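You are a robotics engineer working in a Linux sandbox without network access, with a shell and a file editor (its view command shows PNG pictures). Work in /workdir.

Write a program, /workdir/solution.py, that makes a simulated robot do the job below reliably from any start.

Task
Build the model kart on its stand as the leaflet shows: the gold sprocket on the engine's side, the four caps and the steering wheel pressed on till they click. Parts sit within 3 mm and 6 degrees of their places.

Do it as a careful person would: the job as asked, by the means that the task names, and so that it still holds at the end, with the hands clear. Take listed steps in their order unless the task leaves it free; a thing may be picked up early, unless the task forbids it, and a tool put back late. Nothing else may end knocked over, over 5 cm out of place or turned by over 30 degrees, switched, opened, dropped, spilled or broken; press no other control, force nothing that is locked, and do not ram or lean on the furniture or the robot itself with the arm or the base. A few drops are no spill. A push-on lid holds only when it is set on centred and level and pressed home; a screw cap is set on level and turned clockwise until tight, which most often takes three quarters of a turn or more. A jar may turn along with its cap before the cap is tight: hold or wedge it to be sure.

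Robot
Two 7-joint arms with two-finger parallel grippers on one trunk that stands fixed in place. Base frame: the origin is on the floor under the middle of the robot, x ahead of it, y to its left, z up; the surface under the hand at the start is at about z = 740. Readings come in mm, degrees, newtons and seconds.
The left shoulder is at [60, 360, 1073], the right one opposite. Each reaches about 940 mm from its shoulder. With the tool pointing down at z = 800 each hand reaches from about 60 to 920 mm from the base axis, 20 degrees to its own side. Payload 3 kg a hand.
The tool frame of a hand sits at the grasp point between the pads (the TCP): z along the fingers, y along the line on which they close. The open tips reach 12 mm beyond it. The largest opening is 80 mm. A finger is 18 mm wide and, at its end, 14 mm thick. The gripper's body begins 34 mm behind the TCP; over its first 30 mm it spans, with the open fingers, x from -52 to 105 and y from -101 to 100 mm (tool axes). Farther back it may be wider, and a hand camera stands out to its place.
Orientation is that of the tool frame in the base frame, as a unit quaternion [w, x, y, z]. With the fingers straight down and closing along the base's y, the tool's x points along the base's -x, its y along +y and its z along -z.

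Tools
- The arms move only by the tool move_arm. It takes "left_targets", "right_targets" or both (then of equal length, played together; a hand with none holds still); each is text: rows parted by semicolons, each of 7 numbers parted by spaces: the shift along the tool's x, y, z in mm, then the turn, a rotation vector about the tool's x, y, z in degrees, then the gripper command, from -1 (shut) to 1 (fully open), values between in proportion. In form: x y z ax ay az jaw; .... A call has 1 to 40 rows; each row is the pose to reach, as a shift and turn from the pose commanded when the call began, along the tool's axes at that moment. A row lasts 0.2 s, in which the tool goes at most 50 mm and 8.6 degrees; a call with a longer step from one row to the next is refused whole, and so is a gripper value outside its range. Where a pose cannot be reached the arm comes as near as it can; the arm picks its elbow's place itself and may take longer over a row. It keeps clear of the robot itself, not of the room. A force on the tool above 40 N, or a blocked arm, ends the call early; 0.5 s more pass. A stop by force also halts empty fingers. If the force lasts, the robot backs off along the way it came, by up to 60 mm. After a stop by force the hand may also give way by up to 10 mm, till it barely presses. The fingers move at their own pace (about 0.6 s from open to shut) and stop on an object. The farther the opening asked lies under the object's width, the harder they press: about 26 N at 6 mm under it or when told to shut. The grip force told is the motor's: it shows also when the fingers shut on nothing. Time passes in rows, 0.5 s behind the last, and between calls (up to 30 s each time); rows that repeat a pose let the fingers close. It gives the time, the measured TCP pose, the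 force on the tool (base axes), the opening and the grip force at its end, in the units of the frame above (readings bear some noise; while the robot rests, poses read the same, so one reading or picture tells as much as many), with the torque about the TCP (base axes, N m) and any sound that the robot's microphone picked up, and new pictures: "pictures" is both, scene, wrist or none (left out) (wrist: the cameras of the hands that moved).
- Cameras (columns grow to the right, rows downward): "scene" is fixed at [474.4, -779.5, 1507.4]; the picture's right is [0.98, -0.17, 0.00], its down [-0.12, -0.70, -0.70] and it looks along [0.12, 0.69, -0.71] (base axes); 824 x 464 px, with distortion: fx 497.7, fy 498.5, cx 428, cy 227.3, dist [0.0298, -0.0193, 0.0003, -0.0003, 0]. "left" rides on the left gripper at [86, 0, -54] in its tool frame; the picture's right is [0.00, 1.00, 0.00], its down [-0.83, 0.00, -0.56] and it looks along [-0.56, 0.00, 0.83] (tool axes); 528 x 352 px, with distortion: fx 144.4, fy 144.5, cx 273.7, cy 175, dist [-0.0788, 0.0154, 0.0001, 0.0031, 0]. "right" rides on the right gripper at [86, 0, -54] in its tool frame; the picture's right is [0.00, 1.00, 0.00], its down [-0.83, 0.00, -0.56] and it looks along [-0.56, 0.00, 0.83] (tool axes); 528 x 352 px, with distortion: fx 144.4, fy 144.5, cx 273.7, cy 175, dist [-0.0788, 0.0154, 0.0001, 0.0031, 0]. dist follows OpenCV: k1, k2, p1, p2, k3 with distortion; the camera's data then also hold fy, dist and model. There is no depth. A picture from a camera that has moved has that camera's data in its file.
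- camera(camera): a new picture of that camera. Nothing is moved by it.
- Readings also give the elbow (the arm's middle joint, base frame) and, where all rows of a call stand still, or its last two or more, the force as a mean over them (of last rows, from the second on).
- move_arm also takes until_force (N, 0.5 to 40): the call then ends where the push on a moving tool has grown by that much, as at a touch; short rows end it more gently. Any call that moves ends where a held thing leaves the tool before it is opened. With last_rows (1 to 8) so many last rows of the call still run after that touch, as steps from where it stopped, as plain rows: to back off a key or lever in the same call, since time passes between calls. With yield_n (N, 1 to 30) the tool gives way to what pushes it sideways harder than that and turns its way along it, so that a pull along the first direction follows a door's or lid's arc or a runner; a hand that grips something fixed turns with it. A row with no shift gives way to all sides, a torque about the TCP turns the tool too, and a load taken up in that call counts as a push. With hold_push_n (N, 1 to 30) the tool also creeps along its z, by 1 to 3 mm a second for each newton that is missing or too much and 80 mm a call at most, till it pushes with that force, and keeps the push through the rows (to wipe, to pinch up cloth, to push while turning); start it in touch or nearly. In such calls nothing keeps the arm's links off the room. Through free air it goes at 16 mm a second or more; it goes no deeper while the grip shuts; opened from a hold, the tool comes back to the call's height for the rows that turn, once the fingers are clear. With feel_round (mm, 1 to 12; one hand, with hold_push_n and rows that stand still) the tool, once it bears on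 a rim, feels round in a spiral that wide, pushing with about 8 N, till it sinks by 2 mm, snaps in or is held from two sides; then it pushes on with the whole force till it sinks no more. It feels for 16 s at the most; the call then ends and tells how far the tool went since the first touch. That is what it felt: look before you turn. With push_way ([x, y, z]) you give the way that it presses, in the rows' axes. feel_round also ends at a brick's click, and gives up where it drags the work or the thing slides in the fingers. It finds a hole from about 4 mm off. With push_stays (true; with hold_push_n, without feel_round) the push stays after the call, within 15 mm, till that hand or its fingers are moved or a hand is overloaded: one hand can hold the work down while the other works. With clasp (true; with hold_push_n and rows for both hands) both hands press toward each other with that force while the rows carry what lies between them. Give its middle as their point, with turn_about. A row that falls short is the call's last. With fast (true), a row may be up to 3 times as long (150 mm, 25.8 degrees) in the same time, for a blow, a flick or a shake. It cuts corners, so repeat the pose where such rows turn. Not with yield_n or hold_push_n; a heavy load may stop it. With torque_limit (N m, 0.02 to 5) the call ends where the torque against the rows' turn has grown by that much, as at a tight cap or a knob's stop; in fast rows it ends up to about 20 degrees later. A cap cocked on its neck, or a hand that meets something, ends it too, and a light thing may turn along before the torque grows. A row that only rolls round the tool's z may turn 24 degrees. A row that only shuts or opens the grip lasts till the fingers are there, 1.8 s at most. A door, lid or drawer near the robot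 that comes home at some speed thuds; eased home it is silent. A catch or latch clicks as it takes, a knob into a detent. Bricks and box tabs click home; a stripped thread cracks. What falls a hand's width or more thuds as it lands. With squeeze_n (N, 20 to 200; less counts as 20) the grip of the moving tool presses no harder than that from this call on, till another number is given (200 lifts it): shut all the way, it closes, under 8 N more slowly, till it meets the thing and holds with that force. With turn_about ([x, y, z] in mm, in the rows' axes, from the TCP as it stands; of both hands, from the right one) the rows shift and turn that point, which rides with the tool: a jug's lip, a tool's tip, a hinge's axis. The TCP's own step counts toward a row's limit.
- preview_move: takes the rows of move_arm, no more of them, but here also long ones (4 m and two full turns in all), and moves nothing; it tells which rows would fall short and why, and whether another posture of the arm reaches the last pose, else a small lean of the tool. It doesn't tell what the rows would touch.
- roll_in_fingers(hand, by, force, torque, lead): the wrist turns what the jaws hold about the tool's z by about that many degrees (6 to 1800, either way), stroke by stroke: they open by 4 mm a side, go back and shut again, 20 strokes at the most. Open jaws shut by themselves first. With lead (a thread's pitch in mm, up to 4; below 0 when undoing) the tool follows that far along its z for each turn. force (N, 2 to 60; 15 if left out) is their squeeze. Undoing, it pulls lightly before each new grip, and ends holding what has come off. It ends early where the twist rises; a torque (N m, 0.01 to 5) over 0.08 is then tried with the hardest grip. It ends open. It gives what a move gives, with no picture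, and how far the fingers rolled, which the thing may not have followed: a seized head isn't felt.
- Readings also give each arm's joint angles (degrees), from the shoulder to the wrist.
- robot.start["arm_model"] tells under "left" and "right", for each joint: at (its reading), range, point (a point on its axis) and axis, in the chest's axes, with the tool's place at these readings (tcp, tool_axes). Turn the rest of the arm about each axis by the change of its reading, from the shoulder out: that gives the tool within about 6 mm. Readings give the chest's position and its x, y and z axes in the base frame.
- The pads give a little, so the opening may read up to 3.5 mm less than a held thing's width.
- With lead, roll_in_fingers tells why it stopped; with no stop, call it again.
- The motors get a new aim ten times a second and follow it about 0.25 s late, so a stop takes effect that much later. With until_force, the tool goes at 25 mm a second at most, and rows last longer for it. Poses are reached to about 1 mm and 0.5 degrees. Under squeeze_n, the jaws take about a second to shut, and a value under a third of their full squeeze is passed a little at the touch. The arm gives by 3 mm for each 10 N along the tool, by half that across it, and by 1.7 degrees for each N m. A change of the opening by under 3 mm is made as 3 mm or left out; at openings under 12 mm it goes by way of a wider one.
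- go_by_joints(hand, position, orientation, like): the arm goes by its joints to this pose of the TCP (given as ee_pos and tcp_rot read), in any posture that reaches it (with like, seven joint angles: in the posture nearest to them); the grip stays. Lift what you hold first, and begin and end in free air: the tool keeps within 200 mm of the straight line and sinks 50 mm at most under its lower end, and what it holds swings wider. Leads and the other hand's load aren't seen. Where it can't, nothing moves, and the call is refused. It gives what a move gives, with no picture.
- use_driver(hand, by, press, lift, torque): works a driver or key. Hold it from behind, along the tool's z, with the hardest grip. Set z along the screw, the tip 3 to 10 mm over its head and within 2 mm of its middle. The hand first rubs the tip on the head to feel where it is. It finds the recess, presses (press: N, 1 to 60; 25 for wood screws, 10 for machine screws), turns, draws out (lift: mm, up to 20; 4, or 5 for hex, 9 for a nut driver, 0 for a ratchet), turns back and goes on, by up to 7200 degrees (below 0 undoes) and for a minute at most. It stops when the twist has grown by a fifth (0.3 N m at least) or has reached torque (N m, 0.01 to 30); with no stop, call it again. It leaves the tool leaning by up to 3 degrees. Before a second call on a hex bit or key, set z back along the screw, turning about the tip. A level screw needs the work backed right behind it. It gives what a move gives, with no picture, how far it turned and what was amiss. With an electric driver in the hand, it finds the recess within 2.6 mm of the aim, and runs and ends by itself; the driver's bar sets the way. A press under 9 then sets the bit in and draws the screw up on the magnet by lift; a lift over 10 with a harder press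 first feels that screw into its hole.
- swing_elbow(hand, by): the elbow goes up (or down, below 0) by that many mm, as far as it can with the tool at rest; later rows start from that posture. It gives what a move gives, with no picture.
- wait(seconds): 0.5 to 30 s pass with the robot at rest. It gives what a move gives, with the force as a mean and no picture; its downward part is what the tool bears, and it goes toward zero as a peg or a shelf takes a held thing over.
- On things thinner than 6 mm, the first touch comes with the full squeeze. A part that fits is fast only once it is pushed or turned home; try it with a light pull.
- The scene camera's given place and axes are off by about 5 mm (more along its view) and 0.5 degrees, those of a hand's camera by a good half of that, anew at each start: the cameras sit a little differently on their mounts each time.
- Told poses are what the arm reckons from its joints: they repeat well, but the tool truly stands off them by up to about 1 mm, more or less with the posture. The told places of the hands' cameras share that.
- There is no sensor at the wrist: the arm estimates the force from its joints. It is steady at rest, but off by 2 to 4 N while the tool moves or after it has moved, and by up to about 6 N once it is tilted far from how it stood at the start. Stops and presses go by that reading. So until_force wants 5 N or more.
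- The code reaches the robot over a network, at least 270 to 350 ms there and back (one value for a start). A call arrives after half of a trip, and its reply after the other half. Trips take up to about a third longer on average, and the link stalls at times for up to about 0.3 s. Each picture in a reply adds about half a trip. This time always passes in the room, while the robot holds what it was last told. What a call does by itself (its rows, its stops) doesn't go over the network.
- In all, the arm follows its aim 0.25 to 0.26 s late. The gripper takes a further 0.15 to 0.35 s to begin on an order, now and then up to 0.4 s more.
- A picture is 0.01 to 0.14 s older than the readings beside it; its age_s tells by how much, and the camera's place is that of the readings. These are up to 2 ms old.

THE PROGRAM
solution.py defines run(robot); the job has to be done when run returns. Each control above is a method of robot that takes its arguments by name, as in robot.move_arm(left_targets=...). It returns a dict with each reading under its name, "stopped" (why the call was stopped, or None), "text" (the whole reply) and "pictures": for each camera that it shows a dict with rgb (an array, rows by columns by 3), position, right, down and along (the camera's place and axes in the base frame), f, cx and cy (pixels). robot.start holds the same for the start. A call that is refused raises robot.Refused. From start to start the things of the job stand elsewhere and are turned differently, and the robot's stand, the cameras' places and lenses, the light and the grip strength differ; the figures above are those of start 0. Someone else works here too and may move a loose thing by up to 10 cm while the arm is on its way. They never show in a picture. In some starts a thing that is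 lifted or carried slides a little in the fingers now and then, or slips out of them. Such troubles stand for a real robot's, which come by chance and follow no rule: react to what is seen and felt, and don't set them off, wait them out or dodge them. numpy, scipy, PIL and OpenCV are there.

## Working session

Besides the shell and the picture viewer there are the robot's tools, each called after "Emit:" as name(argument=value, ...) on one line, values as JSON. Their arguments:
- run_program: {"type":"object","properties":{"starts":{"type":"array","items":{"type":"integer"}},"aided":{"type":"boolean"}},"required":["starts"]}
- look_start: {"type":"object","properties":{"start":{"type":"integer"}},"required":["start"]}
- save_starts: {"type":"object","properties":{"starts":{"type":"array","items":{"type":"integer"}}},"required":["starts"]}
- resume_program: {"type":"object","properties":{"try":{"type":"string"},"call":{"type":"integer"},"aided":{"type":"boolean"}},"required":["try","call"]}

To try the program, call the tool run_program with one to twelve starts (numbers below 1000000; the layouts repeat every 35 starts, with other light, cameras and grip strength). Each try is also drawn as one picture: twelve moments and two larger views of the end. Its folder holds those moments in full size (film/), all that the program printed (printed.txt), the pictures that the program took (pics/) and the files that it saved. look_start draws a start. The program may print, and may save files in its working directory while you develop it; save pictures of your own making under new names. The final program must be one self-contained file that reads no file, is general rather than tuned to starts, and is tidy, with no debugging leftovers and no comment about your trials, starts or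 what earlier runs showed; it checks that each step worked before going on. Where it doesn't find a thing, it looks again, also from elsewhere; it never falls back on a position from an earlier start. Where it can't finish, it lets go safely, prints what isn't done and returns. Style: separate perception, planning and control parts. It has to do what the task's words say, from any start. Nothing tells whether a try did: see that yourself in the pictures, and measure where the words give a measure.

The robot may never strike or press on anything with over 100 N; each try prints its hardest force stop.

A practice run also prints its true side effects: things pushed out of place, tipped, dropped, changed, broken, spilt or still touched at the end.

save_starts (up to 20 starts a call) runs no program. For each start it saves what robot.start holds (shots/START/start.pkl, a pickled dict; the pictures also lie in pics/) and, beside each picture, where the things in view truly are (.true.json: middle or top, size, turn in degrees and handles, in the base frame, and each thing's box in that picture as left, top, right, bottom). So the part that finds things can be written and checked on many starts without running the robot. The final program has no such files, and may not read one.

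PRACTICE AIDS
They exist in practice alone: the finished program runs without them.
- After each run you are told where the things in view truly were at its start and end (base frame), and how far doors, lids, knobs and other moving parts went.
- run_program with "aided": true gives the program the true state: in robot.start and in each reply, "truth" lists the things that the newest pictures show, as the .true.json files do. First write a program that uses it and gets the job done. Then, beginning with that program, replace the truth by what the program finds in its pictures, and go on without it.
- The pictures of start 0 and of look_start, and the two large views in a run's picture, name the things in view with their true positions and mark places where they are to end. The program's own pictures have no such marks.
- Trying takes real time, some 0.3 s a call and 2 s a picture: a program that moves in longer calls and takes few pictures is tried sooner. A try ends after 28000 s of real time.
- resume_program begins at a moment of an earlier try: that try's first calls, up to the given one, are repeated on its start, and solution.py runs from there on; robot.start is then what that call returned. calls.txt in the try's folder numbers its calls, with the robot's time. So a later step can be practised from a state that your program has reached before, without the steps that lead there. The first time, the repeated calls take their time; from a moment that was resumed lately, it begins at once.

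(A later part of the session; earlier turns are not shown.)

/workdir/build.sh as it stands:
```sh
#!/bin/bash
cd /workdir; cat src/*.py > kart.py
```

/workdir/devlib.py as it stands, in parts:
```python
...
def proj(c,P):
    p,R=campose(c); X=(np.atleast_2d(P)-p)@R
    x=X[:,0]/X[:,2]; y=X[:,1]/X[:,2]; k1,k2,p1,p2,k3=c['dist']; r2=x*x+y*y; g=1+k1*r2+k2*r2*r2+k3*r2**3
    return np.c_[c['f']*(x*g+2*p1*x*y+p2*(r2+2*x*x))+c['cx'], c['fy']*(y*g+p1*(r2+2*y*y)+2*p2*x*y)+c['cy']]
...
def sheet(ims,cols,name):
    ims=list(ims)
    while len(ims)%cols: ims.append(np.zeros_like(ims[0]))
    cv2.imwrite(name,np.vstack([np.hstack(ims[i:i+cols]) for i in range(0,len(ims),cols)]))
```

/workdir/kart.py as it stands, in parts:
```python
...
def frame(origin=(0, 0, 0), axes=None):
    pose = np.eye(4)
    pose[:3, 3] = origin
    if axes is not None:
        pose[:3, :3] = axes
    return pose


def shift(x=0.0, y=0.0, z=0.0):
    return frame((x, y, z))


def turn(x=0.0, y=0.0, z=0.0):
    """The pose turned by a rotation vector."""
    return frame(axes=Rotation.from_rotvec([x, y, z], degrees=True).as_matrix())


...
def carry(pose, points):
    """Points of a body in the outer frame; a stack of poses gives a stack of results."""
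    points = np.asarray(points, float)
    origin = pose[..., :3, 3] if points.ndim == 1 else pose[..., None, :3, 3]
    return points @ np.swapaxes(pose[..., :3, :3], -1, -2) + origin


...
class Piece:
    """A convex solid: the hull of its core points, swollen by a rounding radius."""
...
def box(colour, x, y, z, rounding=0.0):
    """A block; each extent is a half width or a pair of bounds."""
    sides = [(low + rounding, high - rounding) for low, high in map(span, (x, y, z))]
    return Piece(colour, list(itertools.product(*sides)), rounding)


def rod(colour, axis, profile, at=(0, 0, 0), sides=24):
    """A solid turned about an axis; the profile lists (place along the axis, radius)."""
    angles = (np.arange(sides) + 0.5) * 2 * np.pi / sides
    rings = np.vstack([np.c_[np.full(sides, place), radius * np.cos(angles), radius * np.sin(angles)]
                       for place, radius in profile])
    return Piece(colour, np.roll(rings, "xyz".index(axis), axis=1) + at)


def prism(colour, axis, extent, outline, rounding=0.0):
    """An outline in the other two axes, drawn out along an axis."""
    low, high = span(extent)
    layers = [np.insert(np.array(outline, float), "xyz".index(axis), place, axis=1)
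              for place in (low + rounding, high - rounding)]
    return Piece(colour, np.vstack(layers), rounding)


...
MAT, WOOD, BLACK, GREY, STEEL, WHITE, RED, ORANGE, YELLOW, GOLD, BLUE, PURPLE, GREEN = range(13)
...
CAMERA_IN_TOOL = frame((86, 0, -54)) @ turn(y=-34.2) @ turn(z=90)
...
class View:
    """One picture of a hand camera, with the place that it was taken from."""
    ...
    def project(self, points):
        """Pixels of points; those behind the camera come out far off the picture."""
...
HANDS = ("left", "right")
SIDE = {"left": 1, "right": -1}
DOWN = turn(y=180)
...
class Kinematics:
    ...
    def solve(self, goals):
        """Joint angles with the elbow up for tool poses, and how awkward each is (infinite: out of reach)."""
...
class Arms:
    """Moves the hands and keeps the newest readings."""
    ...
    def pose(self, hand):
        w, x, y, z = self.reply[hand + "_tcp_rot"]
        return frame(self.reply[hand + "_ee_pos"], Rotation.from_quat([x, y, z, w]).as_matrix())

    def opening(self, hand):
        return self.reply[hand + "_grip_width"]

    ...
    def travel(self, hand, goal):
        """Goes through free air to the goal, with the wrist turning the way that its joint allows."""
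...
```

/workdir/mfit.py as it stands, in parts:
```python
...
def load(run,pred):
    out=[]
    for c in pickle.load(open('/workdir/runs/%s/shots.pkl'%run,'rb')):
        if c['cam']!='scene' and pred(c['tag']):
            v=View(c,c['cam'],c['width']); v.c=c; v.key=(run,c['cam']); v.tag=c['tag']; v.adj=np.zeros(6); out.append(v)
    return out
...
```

```bash
cd /workdir; cat mfit.py fit_mount.py; cat fit_parts.py | head -70; cat setfn.py
```

```text
"""dev: fit numeric literals of kit functions + poses + hand-eye to pictures"""
import ast, pickle, copy, sys
import kart
from kart import *
from devlib import virt, sheet
SRC=lambda: open('/workdir/src/20_kit.py').read()
class Param:
    def __init__(s,names,entry,skip=()):
        src=SRC(); s.src=src; tree=ast.parse(src); s.lits=[]; fs=[f for f in tree.body if isinstance(f,ast.FunctionDef) and f.name in names]
        outer=s
        class T(ast.NodeTransformer):
            def visit_keyword(t,n): return n if n.arg=='sides' else t.generic_visit(n)
            def visit_Call(t,n): return n if getattr(n.func,'id','')=='range' else t.generic_visit(n)
            def lit(t,n,v):
                if v==0: return n
                outer.lits.append((n.lineno,n.col_offset,n.end_col_offset,float(v)))
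                return ast.copy_location(ast.parse('_P[%d]'%(len(outer.lits)-1),mode='eval').body,n)
            def visit_UnaryOp(t,n):
                if isinstance(n.op,ast.USub) and isinstance(n.operand,ast.Constant): return t.lit(n,-n.operand.value)
                return t.generic_visit(n)
            def visit_Constant(t,n): return t.lit(n,n.value) if isinstance(n.value,(int,float)) else n
        m=ast.Module([T().visit(f) for f in fs],[]); ast.fix_missing_locations(m)
        s.ns=dict(vars(kart)); exec(compile(m,'m','exec'),s.ns); s.entry=entry
        s.p0=np.array([l[3] for l in s.lits]); s.p=s.p0.copy(); s.sd=np.full(len(s.p),9.)
    def pieces(s,p): s.ns['_P']=list(p); return eval(s.entry,s.ns)
    def build(s):
        ps=s.pieces(s.p); s.shape=Shape(ps); off=np.cumsum([0]+[len(q.core) for q in ps]); A=[];B=[];Tt=[]
        for k,q in enumerate(ps):
            for cr in Shape._creases(ConvexHull(q.core)):
                n=max(1,round(np.linalg.norm(q.core[cr[1]]-q.core[cr[0]])/1.0)); A+=[off[k]+cr[0]]*n; B+=[off[k]+cr[1]]*n; Tt+=list((np.arange(n)+.5)/n)
        s.A,s.B,s.T=np.array(A),np.array(B),np.array(Tt); assert len(A)==len(s.shape.edges)
        c0=np.vstack([q.core for q in ps]); r0=np.array([q.rounding for q in ps]); dc=[];dr=[]
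        for i in range(len(s.p)):
            p=s.p.copy(); p[i]+=.01; q=s.pieces(p); dc.append((np.vstack([x.core for x in q])-c0)/.01); dr.append((np.array([x.rounding for x in q])-r0)/.01)
        s.dc=np.array(dc); s.dr=np.array(dr)
    def jac(s,o,pose):
        n=o.outward@pose[:3,:3]; r=o.rows; t=s.T[r][None,:,None]
        return (((1-t)*s.dc[:,s.A[r]]+t*s.dc[:,s.B[r]])*n).sum(2).T+s.dr[:,s.shape.edges[r,13].astype(int)].T
    def text(s,mark=True,digits=1):
        L=s.src.split('\n'); used=set()
        for (ln,a,b,v),p,sd in sorted(zip(s.lits,s.p,s.sd),key=lambda z:(-z[0][0],-z[0][1])):
            t=('%.*f'%(digits,p)).rstrip('0').rstrip('.') if sd<0.35 else ('%g'%v)+('?' if mark else '')
            L[ln-1]=L[ln-1][:a]+t+L[ln-1][b:]; used.add(ln-1)
        return '\n'.join(L[i] for i in sorted(used)) if mark else '\n'.join(L)
def load(run,pred):
    out=[]
    for c in pickle.load(open('/workdir/runs/%s/shots.pkl'%run,'rb')):
        if c['cam']!='scene' and pred(c['tag']):
            v=View(c,c['cam'],c['width']); v.c=c; v.key=(run,c['cam']); v.tag=c['tag']; v.adj=np.zeros(6); out.append(v)
    return out
try: MOUNT=pickle.load(open('/workdir/mount.pkl','rb'))
except Exception: MOUNT={}
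def setpose(v):
    m=MOUNT.get(v.key,np.zeros(6))+v.adj; v.pose=v.told@frame(m[:3])@turn(*m[3:])
class Inst:
    """a body seen in views; pose in world, or in the holder's frame if view.c has 'holder'"""
    def __init__(s,pose,views,others=lambda v:[],sd=(5,5,5,5,5,5),jit=(.3,.1)): s.pose=pose; s.p0=pose; s.views=views; s.others=others; s.sd=np.array(sd,float); s.jit=jit
    def world(s,v): return frame(*v.c['holder'])@s.pose if 'holder' in v.c else s.pose
def solve(P,insts,reaches,shape_sd=1.5,mount=True,most=900,verbose=True):
    keys=sorted({v.key for I in insts for v in I.views}); npar=len(P.p); views=[v for I in insts for v in I.views]
    for reach in reaches:
        P.build(); N=npar+6*len(insts)+6*len(keys)+6*len(views); H=np.zeros((N,N)); g=np.zeros(N); vi=0; ag=[]
        def prior(i,sd,cur): i=np.arange(i,i+len(cur)); H[i,i]+=1/np.asarray(sd)**2; g[i]-=cur/np.asarray(sd)**2
        prior(0,np.full(npar,shape_sd),P.p-P.p0)
        for k,key in enumerate(keys):
            MOUNT.setdefault(key,np.zeros(6))
            prior(npar+6*len(insts)+6*k,*(((3,3,3,.4,.4,.4),MOUNT[key]) if mount else ([1e-3]*6,np.zeros(6))))
        for j,I in enumerate(insts):
            piv=carry(I.pose,P.shape.centre); prior(npar+6*j,I.sd,np.r_[piv-carry(I.p0,P.shape.centre),rotvec(I.pose@inverse(I.p0))])
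            for v in I.views:
                setpose(v); W=I.world(v); e=Evidence(v,P.shape,W,I.others(v),reach,most); iv=npar+6*len(insts)+6*len(keys)+6*vi; vi+=1
                prior(iv,[I.jit[0]]*3+[I.jit[1]]*3,v.adj)
                if len(e.misses)==0: continue
                Rh=(W@inverse(I.pose))[:3,:3]; Jb=e.slopes(carry(W,P.shape.centre)); Jb=np.c_[Jb[:,:3]@Rh,Jb[:,3:]@Rh]
                Jc=-e.slopes(v.eye); Rc=v.pose[:3,:3]; Jc=np.c_[Jc[:,:3]@Rc,Jc[:,3:]@Rc]
                J=np.c_[P.jac(e.outline,W),Jb,Jc,Jc]; im=npar+6*len(insts)+6*keys.index(v.key)
                idx=np.r_[np.arange(npar),npar+6*j+np.arange(6),im+np.arange(6),iv+np.arange(6)]
                H[np.ix_(idx,idx)]+=J.T@(J*e.weights[:,None]); g[idx]+=J.T@(e.weights*e.misses); ag.append(np.average(e.agreement,weights=e.outline.length+1e-9))
        x=np.linalg.solve(H,g)*1.3; P.p=P.p+x[:npar]; P.sd=1/np.sqrt(np.diag(H)[:npar])*2
        for j,I in enumerate(insts): I.pose=nudged(I.pose,x[npar+6*j:npar+6*j+6],carry(I.pose,P.shape.centre))
        for k,key in enumerate(keys): MOUNT[key]=MOUNT[key]+x[npar+6*len(insts)+6*k:][:6]
        for k,v in enumerate(views): v.adj=v.adj+x[npar+6*len(insts)+6*len(keys)+6*k:][:6]; setpose(v)
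    P.build()
    if verbose:
        print('agree %.2f'%np.mean(ag),'jit',np.round(np.std([v.adj for v in views],0),2))
        for I in insts: print('  pose',np.round(I.pose[:3,3],1),np.round(rotvec(I.pose),1))
        if mount: print({k:np.round(MOUNT[k],2).tolist() for k in keys})
def savemount(): pickle.dump(MOUNT,open('/workdir/mount.pkl','wb'))
def cdict(v):
    R=v.pose[:3,:3]; return dict(rgb=v.rgb,position=v.eye,right=R[:,0],down=R[:,1],along=R[:,2],f=v.focal[0],fy=v.focal[1],cx=v.middle[0],cy=v.middle[1],dist=v.dist)
def overlay(v,bodies,target,half,px=330,others=(),gamma=0.7,gain=1.3):
    im,pr=virt(cdict(v),target,half,px,gain,gamma)
    for i,(sh,W) in enumerate(bodies):
        o=Outline(v,sh,W,[b for j,b in enumerate(bodies) if j!=i]+list(others),6000)
        if len(o.points):
            for u in pr(o.points):
                x,y=int(round(u[0])),int(round(u[1]))
                if 0<=x<px-1 and 0<=y<px-1: im[y:y+2,x:x+2]=(0,255,255) if i%2==0 else (255,0,255)
    return im
from fit_parts import *
def mount_from_fingers(V,m=None):
    m=np.zeros(6) if m is None else m
    for reach in (8,8,6,5,4,3,2,2,1.5,1.5):
        H=np.diag(1/np.array([3,3,3,.3,.3,.3])**2); g=-H@m; ag=[]
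        for v in V:
            v.pose=v.told@frame(m[:3])@turn(*m[3:])
            for sh,W in fingers(v.tool,v.opening):
                e=Evidence(v,sh,W,[],reach,100); J=-e.slopes(v.eye); R=v.pose[:3,:3]; J=np.c_[J[:,:3]@R,J[:,3:]@R]; w=e.weights/len(V)*2
                H+=J.T@(J*w[:,None]); g+=J.T@(w*e.misses); ag.append(e.agreement.mean())
        m=m+np.linalg.solve(H,g)*1.3
    return m,np.mean(ag)
if __name__=='__main__':
    for run in ('006_start27','007_start23','007_start25','008_start22','008_start23','008_start25'):
        A=load(run,lambda t:not t.endswith('_held') and not t.endswith('_pre'))
        for h in ('left','right'):
            V=[v for v in A if v.hand==h and v.opening>30]
            if not V: continue
            V=V[::max(1,len(V)//10)]; m,a=mount_from_fingers(V); print(run,h,len(V),np.round(m,2),round(a,2),np.unique(np.round([v.opening for v in V])))
            if (run,h)!=('006_start27','left'): MOUNT[run,h]=m
    savemount()
from mfit import *
FING=Shape(finger()); PALM=Shape([box(WHITE,32,101,(-125,-34))])
def fingers(tool,w): return [(FING,tool@turn(z=a)@shift(y=w/2)) for a in (0,180)]
TN=dict(pod='side pod',cap='axle cap',wheel='kart front wheel',tank='kart fuel tank',column='steering column',panel='number panel',kcap='kingpin cap',radiator='kart radiator',nose='nose cone',engine='kart engine',silencer='kart silencer',seat='kart seat',bumper='kart rear bumper',axle='kart rear axle',steer='steering wheel')
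FN=dict(pod='side_pod',cap='axle_cap',wheel='front_wheel',tank='fuel_tank',column='steering_column',panel='number_panel',kcap='kingpin_cap',radiator='radiator',nose='nose_cone',engine='engine',silencer='silencer',seat='seat',bumper='rear_bumper',axle='rear_axle',steer='steering_wheel')
HELD=dict(pod='007_start23',cap='007_start23',wheel='007_start23',tank='007_start23',column='007_start23',panel='007_start23',kcap='007_start23',radiator='007_start25',nose='007_start25',engine='008_start22',silencer='008_start22',seat='008_start22',steer='008_start25',bumper='008_start25',axle='008_start25')
HOLES={n:'+[rod(13,"z",[(-0.05,2.9),(0,2.9)],(s*%g,s*%g,0),sides=16) for s in (1,-1)]'%xy for n,xy in dict(seat=(13,0),column=(7,0),tank=(7,0),panel=(7,0),radiator=(0,7),engine=(10,0),silencer=(0,12),bumper=(0,30),nose=(0,24),pod=(30,0),cap=(10,0)).items()}
def own(v): return fingers(v.pose@inverse(CAMERA_IN_TOOL),v.opening)
def score(sh,I,pose,reach=2):
    old=I.pose; I.pose=pose; s=[]
    for v in I.views:
        setpose(v); e=Evidence(v,sh,I.world(v),I.others(v),reach,150)
        if len(e.misses): s.append(np.average(e.agreement,weights=e.outline.length+1e-9))
    I.pose=old; return np.mean(s)
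def from_truth(sh,t,extra=0): 
    R=turn(z=t['yaw']+extra); return shift(*t['centre'])@R@shift(*-sh.centre)
def truth_near(views,name,xy):
    T=[t for v in views for t in v.c['truth'] or [] if t['name']==name]
    T=[t for t in T if np.hypot(*(np.array(t['centre'][:2])-xy))<30]
    return T[0] if T else None
try: POSES=pickle.load(open('poses.pkl','rb'))
except Exception: POSES={}
def instances(n,P):
    P.build(); sh=P.shape; out=[]
    run,tag={'steer':('008_start25','t_steer'),'axle':('008_start23','t_axle')}.get(n,('006_start27',n))
    V=load(run,lambda t:t==tag) if n not in('cap','kcap') else []
    if V:
        xy=np.mean([v.eye[:2] for v in V],0); T=[t for v in V for t in v.c['truth'] or [] if t['name']==TN[n]]
        if n=='kcap': t=dict(centre=(312,-378,756),yaw=0)
        elif n=='steer': t=dict(centre=(521,-315,773),yaw=0)
        else: t=min(T,key=lambda t:np.hypot(*(t['centre'][:2]-xy)))
        I=Inst(from_truth(sh,t),V,own,sd=(3,3,3,8 if n=='nose' else 2,8 if n=='nose' else 2,4)); I.name=n+'_t'; out.append(I)
    V=load(HELD[n],lambda t:t==n); pre=load(HELD[n],lambda t:t in(n+'_pre',n+'_held')); G=frame(*V[0].c['grasp']); w=pre[1].opening
    t=truth_near(pre,TN[n],G[:2,3]) or dict(centre=(*G[:2,3],756 if n=='kcap' else 773),yaw=0)
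    def oth(v,w=w): H=frame(*v.c['holder']); return own(v)+fingers(H,w)+[(PALM,H)]
    I=Inst(inverse(G)@from_truth(sh,t),V,oth,sd=(4,4,4,8,8,8),jit=(1,.2)); I.name=n+'_h'; out.append(I)
    for I in out:
        if I.name in POSES: I.pose=POSES[I.name][0]; I.p0=I.pose
        if I.name in POSES:
            for v,a in zip(I.views,POSES[I.name][1]): v.adj=a
    return out
def keep(Is):
    for I in Is: POSES[I.name]=(I.pose,[v.adj for v in I.views])
    pickle.dump(POSES,open('poses.pkl','wb'))
def pics(P,Is,px=230,sel=None):
    ims=[]
    for I in Is:
        for k in (sel or range(len(I.views))):
            v=I.views[min(k,len(I.views)-1)]; setpose(v); W=I.world(v); ims.append(overlay(v,[(P.shape,W)],carry(W,P.shape.centre),P.shape.radius*1.15,px,I.others(v)))
    return ims
if __name__=='__main__':
    ims=[]
    for n in sys.argv[2:]:
        P=Param([FN[n]],FN[n]+'()'+HOLES.get(n,'')); Is=instances(n,P); print(n)
        if 'p' in sys.argv[1]:
            for I in Is:
                base=I.pose; res=[]
                for a in ((0,180) if n!='steer' else range(0,360,30)):
                    for dz in (0,-3,3,-6):
                        I.pose=I.p0=base@shift(*P.shape.centre)@turn(z=a)@shift(*-P.shape.centre)@shift(z=dz)
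                        for v in I.views: v.adj=np.zeros(6)
                        solve(P,[I],[7,6,5,4,3,3,2,2],shape_sd=1e-3,mount=False,most=200,verbose=False); res.append((score(P.shape,I,I.pose)+(a==0)*.02,a,I.pose,[v.adj for v in I.views]))
                sc,a,I.pose,adj=max(res,key=lambda r:r[0]); I.p0=I.pose; print(' ',I.name,a,round(sc,2))
                for v,x in zip(I.views,adj): v.adj=x
        if 's' in sys.argv[1] and n not in('nose','steer','axle','wheel') and Is[0].name.endswith('_t'):
            I=Is[0]; I.p0=I.p0.copy(); I.p0[2,3]=740 if n=='radiator' else 750; I.sd[2]=.15
        if 's' in sys.argv[1]: solve(P,Is,[3,3,2,2,2,1.5,1.5,1.5],shape_sd=1.,mount=False,most=500); print(P.text())
        keep(Is); ims+=sum([pics(P,[I],230,(0,2,3,5) if I.name[-1]=='t' else (0,2,3,6) if len(Is)==2 else (0,1,2,3,4,5,6,6)) for I in Is],[])
    sheet(ims,8,'v/a.png')
"""usage: python setfn.py file < new function source(s): replaces top-level defs/classes of the same name"""
import sys,ast
def setfn(path,new):
    s=open(path).read(); NL=new.split('\n')
    for f in ast.parse(new).body:
        st=min([f.lineno]+[d.lineno for d in f.decorator_list]); t=NL[st-1:f.end_lineno]; L=s.split('\n')
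        old=[g for g in ast.parse(s).body if getattr(g,'name',0)==f.name]
        if old: o=old[0]; L[min([o.lineno]+[d.lineno for d in o.decorator_list])-1:o.end_lineno]=t; s='\n'.join(L)
        else: s=s.rstrip('\n')+'\n\n\n'+'\n'.join(t)+'\n\n\n'; print('added',f.name)
    open(path,'w').write(s)
if __name__=='__main__': setfn(sys.argv[1],sys.stdin.read())
```

View /workdir/start0/pics/000_scene.png

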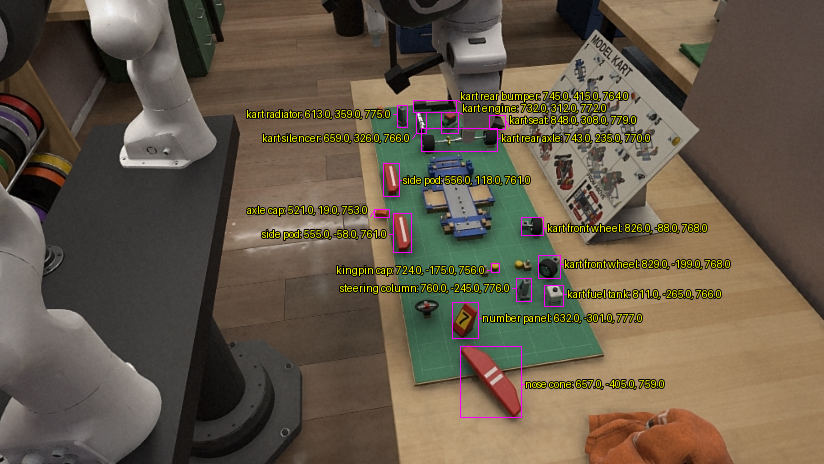

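```bash
cd /workdir; cp solution.py dev_survey.py; cat > solution.py <<'E'
import sys, pickle, time
sys.path.insert(0,'/workdir')
from kart import *
def park(h): return shift(430,500*SIDE[h],1050)@DOWN
def run(robot):
    A=Arms(robot); A.travel('left',park('left')); A.travel('right',park('right'))
    c=robot.start['pictures']['scene']; p=np.array(c['position']); R=Rotation.from_matrix(np.c_[c['right'],c['down'],c['along']]).as_matrix()
    shots=[]
    B=frame(p+R[:,2]*420,np.c_[R[:,0],-R[:,2],R[:,1]])
    for jaw,rolls in ((1,(0,45,90,135,180,225,270,315)),(-0.5,(0,90,180,270))):
      for a in rolls:
        G=B@shift(z=95)@turn(z=a); A.jaw['right']=jaw
        if np.isinf(A.kinematics['right'].solve([G])[1][0]): print('no',a); continue
        ok=A.travel('right',G); o=robot.camera(camera='scene'); c=dict(o['pictures']['scene']); c['tool']=A.pose('right'); c['width']=A.opening('right'); c['a']=a; shots.append(c); print(a,ok)
    pickle.dump(shots,open('hand.pkl','wb'))
E
```

```text
(no output)
```

Emit:
run_program(starts=[0], aided=true)

```text
start 0: the program ran to its end; ended at 47 s after 24 calls; force stops 0; side effects: none; picture: runs/010_start0/film.png
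truly, at the start (base frame, mm): kart rear axle middle [743.0, 235.0, 770.0], turned -90.0 degrees; kart front wheel middle [829.0, -199.0, 768.0], turned 125.0 degrees; side pod middle [556.0, 118.0, 761.0], turned -90.0 degrees; kart front wheel middle [826.0, -88.0, 768.0], turned -103.0 degrees; side pod middle [555.0, -58.0, 761.0], turned -90.0 degrees; kart seat middle [848.0, 308.0, 779.0], turned -4.0 degrees; kart engine middle [732.0, 312.0, 772.0], turned -149.0 degrees; kart radiator middle [613.0, 359.0, 775.0], turned 28.0 degrees; kart silencer middle [659.0, 326.0, 766.0], turned 0.0 degrees; steering column middle [760.0, -245.0, 776.0], turned 88.0 degrees; kart fuel tank middle [811.0, -265.0, 766.0], turned -90.0 degrees; number panel middle [632.0, -301.0, 777.0], turned -146.0 degrees; nose cone middle [657.0, -405.0, 759.0], turned 27.0 degrees; kart rear bumper middle [745.0, 415.0, 764.0], turned -90.0 degrees; axle cap middle [521.0, 19.0, 753.0], turned 146.0 degrees; kingpin cap middle [724.0, -175.0, 756.0], turned 73.0 degrees
truly, at the end (base frame, mm): kart rear axle middle [743.0, 235.0, 770.0], turned -90.0 degrees; kart front wheel middle [829.0, -199.0, 768.0], turned 125.0 degrees; side pod middle [556.0, 118.0, 761.0], turned -90.0 degrees; kart front wheel middle [826.0, -88.0, 768.0], turned -103.0 degrees; side pod middle [555.0, -58.0, 761.0], turned -90.0 degrees; kart seat middle [848.0, 308.0, 779.0], turned -4.0 degrees; kart engine middle [732.0, 312.0, 772.0], turned -149.0 degrees; kart radiator middle [613.0, 359.0, 775.0], turned 28.0 degrees; kart silencer middle [659.0, 326.0, 766.0], turned 0.0 degrees; steering column middle [760.0, -245.0, 776.0], turned 88.0 degrees; kart fuel tank middle [811.0, -265.0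, 766.0], turned -90.0 degrees; number panel middle [632.0, -301.0, 777.0], turned -146.0 degrees; nose cone middle [657.0, -405.0, 759.0], turned 27.0 degrees; kart rear bumper middle [745.0, 415.0, 764.0], turned -90.0 degrees; axle cap middle [521.0, 19.0, 753.0], turned 146.0 degrees; kingpin cap middle [724.0, -175.0, 756.0], turned 73.0 degrees
0 True
45 True
90 True
135 True
180 True
225 True
270 True
no 315
0 True
90 True
180 True
270 True
```

```bash
cd /workdir; export OMP_NUM_THREADS=1 OPENBLAS_NUM_THREADS=1; cat > t.py <<'E'
from fit_parts import *
S=pickle.load(open('runs/010_start0/hand.pkl','rb')); ims=[]
for c in [S[i] for i in (0,1,2,3,4,6,7,8)]:
    v=View(c,'right',c['width']); T=c['tool']
    im=np.clip(255*(c['rgb']/255.*1.2)**.7,0,255).astype(np.uint8)[:,:,::-1].copy()
    for p in [(0,0,z) for z in (0,-34,-64,-100,-150,-200)]+[(86,0,-54)]:
        u=v.project(carry(T,np.array([p],float)))[0]; cv2.circle(im,(int(u[0]),int(u[1])),2,(0,0,255),-1)
    ims.append(im[40:400,208:648])
sheet(ims,4,'v/a.png')
E
python t.py
```

```text
(no output)
```

View /workdir/v/a.png

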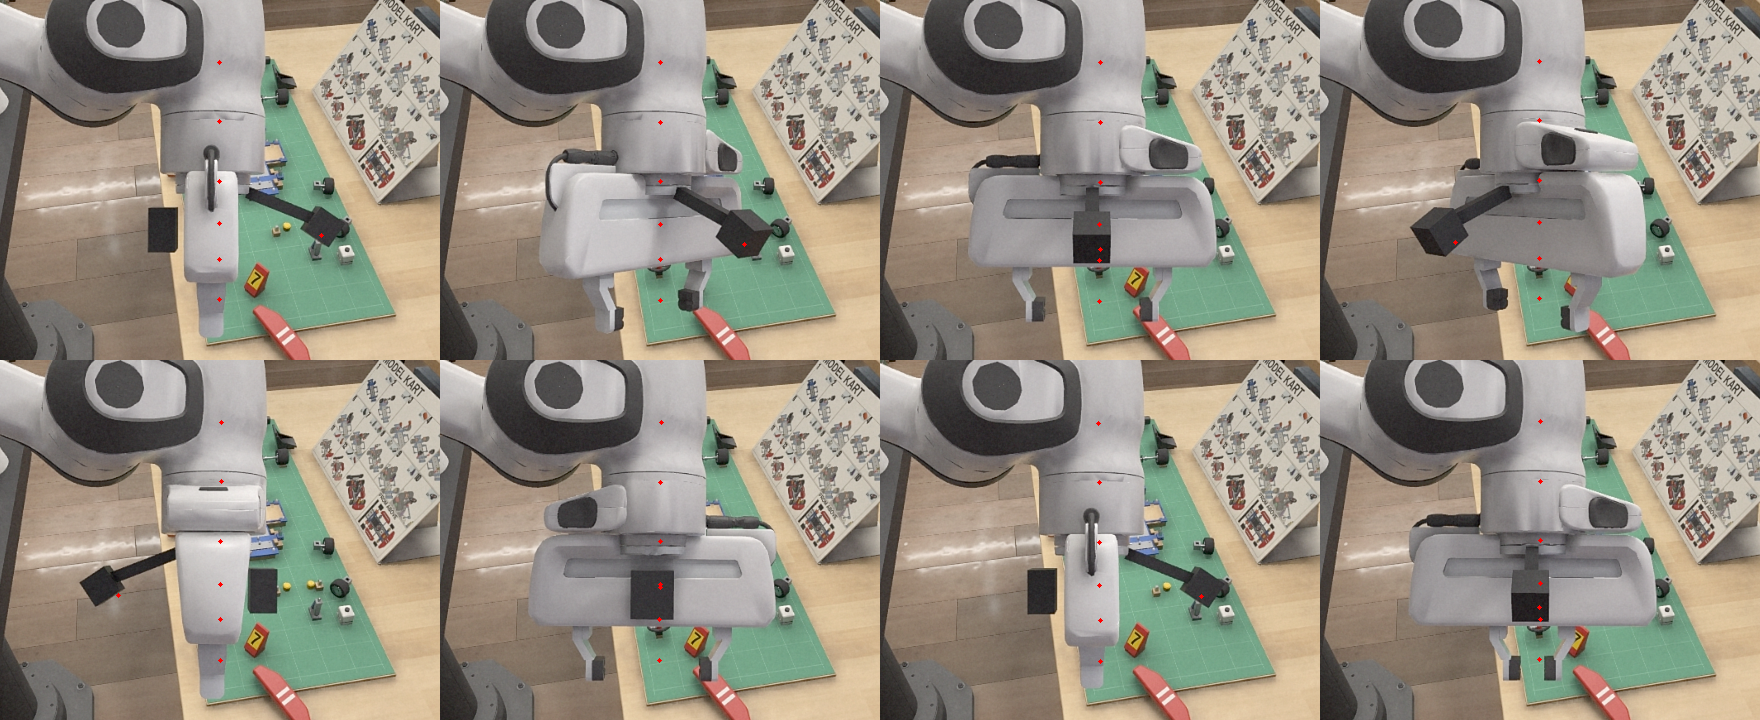

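```bash
cd /workdir; export OMP_NUM_THREADS=1 OPENBLAS_NUM_THREADS=1; python setfn.py src/20_kit.py <<'E'
def palm():
    """The gripper's body with what rides on it, and the end of the arm; in the tool's axes."""
    levels = [(19, (-101, 100), -34), (23, (-104, 98), -105), (32, (-20, 20), -95)]
    return [Piece(WHITE, [(x, y, z) for half, ends, z in levels for x in (-half, half) for y in ends]),
            box(BLACK, (-53, -28), 16.5, (-78, -42)),
            prism(BLACK, "y", 14, [(74, -61), (98, -46), (111, -68), (89, -83)]),
            prism(BLACK, "y", 6, [(30, -97), (30, -87), (80, -67), (86, -76)]),
            rod(WHITE, "z", [(-150, 46), (-104, 46)], sides=12)]
E
./build.sh; cat > solution.py <<'E'
import sys, pickle, time
sys.path.insert(0,'/workdir')
from kart import *
from devlib import proj
def mat(d):
    X,Y=np.meshgrid(np.arange(100,1200,10.),np.arange(-900,900,10.),indexing='ij'); P=np.c_[X.ravel(),Y.ravel(),np.full(X.size,750)]; G=np.zeros(X.size,bool)
    for k,c in d['pictures'].items():
        uv=proj(c,P); im=cv2.GaussianBlur(c['rgb'],(0,0),1).astype(float); Q=(P-c['position'])@np.array(c['along'])/np.linalg.norm(P-c['position'],axis=1)
        ok=(Q>.45)&(uv[:,0]>0)&(uv[:,1]>0)&(uv[:,0]<im.shape[1]-1)&(uv[:,1]<im.shape[0]-1); p=im[uv[ok,1].astype(int),uv[ok,0].astype(int)]
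        G[ok]|=(p[:,1]>1.2*p[:,0])&(p[:,1]>1.1*p[:,2])&(p[:,1]>55)
    lab,n=ndimage.label(ndimage.binary_opening(ndimage.binary_closing(G.reshape(X.shape),iterations=2),iterations=2)); m=lab==np.argmax(np.bincount(lab.ravel())[1:])+1
    return (X[m].min()+X[m].max())/2,(Y[m].min()+Y[m].max())/2
def park(h): return shift(430,500*SIDE[h],1050)@DOWN
def run(robot):
    A=Arms(robot); mx,my=mat(robot.start); shots=[]; truth=[robot.start['truth']]; t0=time.time(); log=open('log.txt','w'); so=sys.stdout; sys.stdout=log
    for h in HANDS: A.travel(h,park(h))
    scene=dict(robot.camera(camera='scene')['pictures']['scene'])
    for h in HANDS:
        sg=SIDE[h]; ys=[y for y in my+np.linspace(-450,450,8) if y*sg>0]
        for i,x in enumerate(mx+np.array([-135,10,155])):
            for y in (ys if i%2==0 else ys[::-1]):
                C=[];cost=[]
                for yaw in (0,-45*sg,-90*sg,90*sg,45*sg):
                    for back in (0,40,80,120,160):
                        for tilt in (0,15):
                            R=turn(z=yaw)@turn(y=-tilt)@DOWN; cam=np.array([x,y,940])-turn(z=yaw)[:3,0]*back
                            C.append(shift(*(cam-R[:3,:3]@CAMERA_IN_TOOL[:3,3]))@R); cost.append(abs(yaw)/90+abs(back-40)/60+tilt/20)
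                cost=np.array(cost)+2*A.kinematics[h].solve(C)[1]; k=np.argmin(cost)
                if np.isinf(cost[k]): print('none',x,y); continue
                A.travel(h,C[k]); o=robot.camera(camera=h); c=dict(o['pictures'][h]); c['cam']=h; c['width']=A.opening(h); c['tag']='s'; c['tcp']=A.pose(h)
                c['rgb']=cv2.imencode('.png',c['rgb'])[1]; shots.append(c); truth.append(o['truth'])
        A.travel(h,park(h))
    pickle.dump(dict(shots=shots,truth=truth,mat=(mx,my),scene=scene,start=dict(robot.start)),open('survey.pkl','wb')); sys.stdout=so; log.close()
E
cp solution.py dev_survey.py
```

```text
added palm
```

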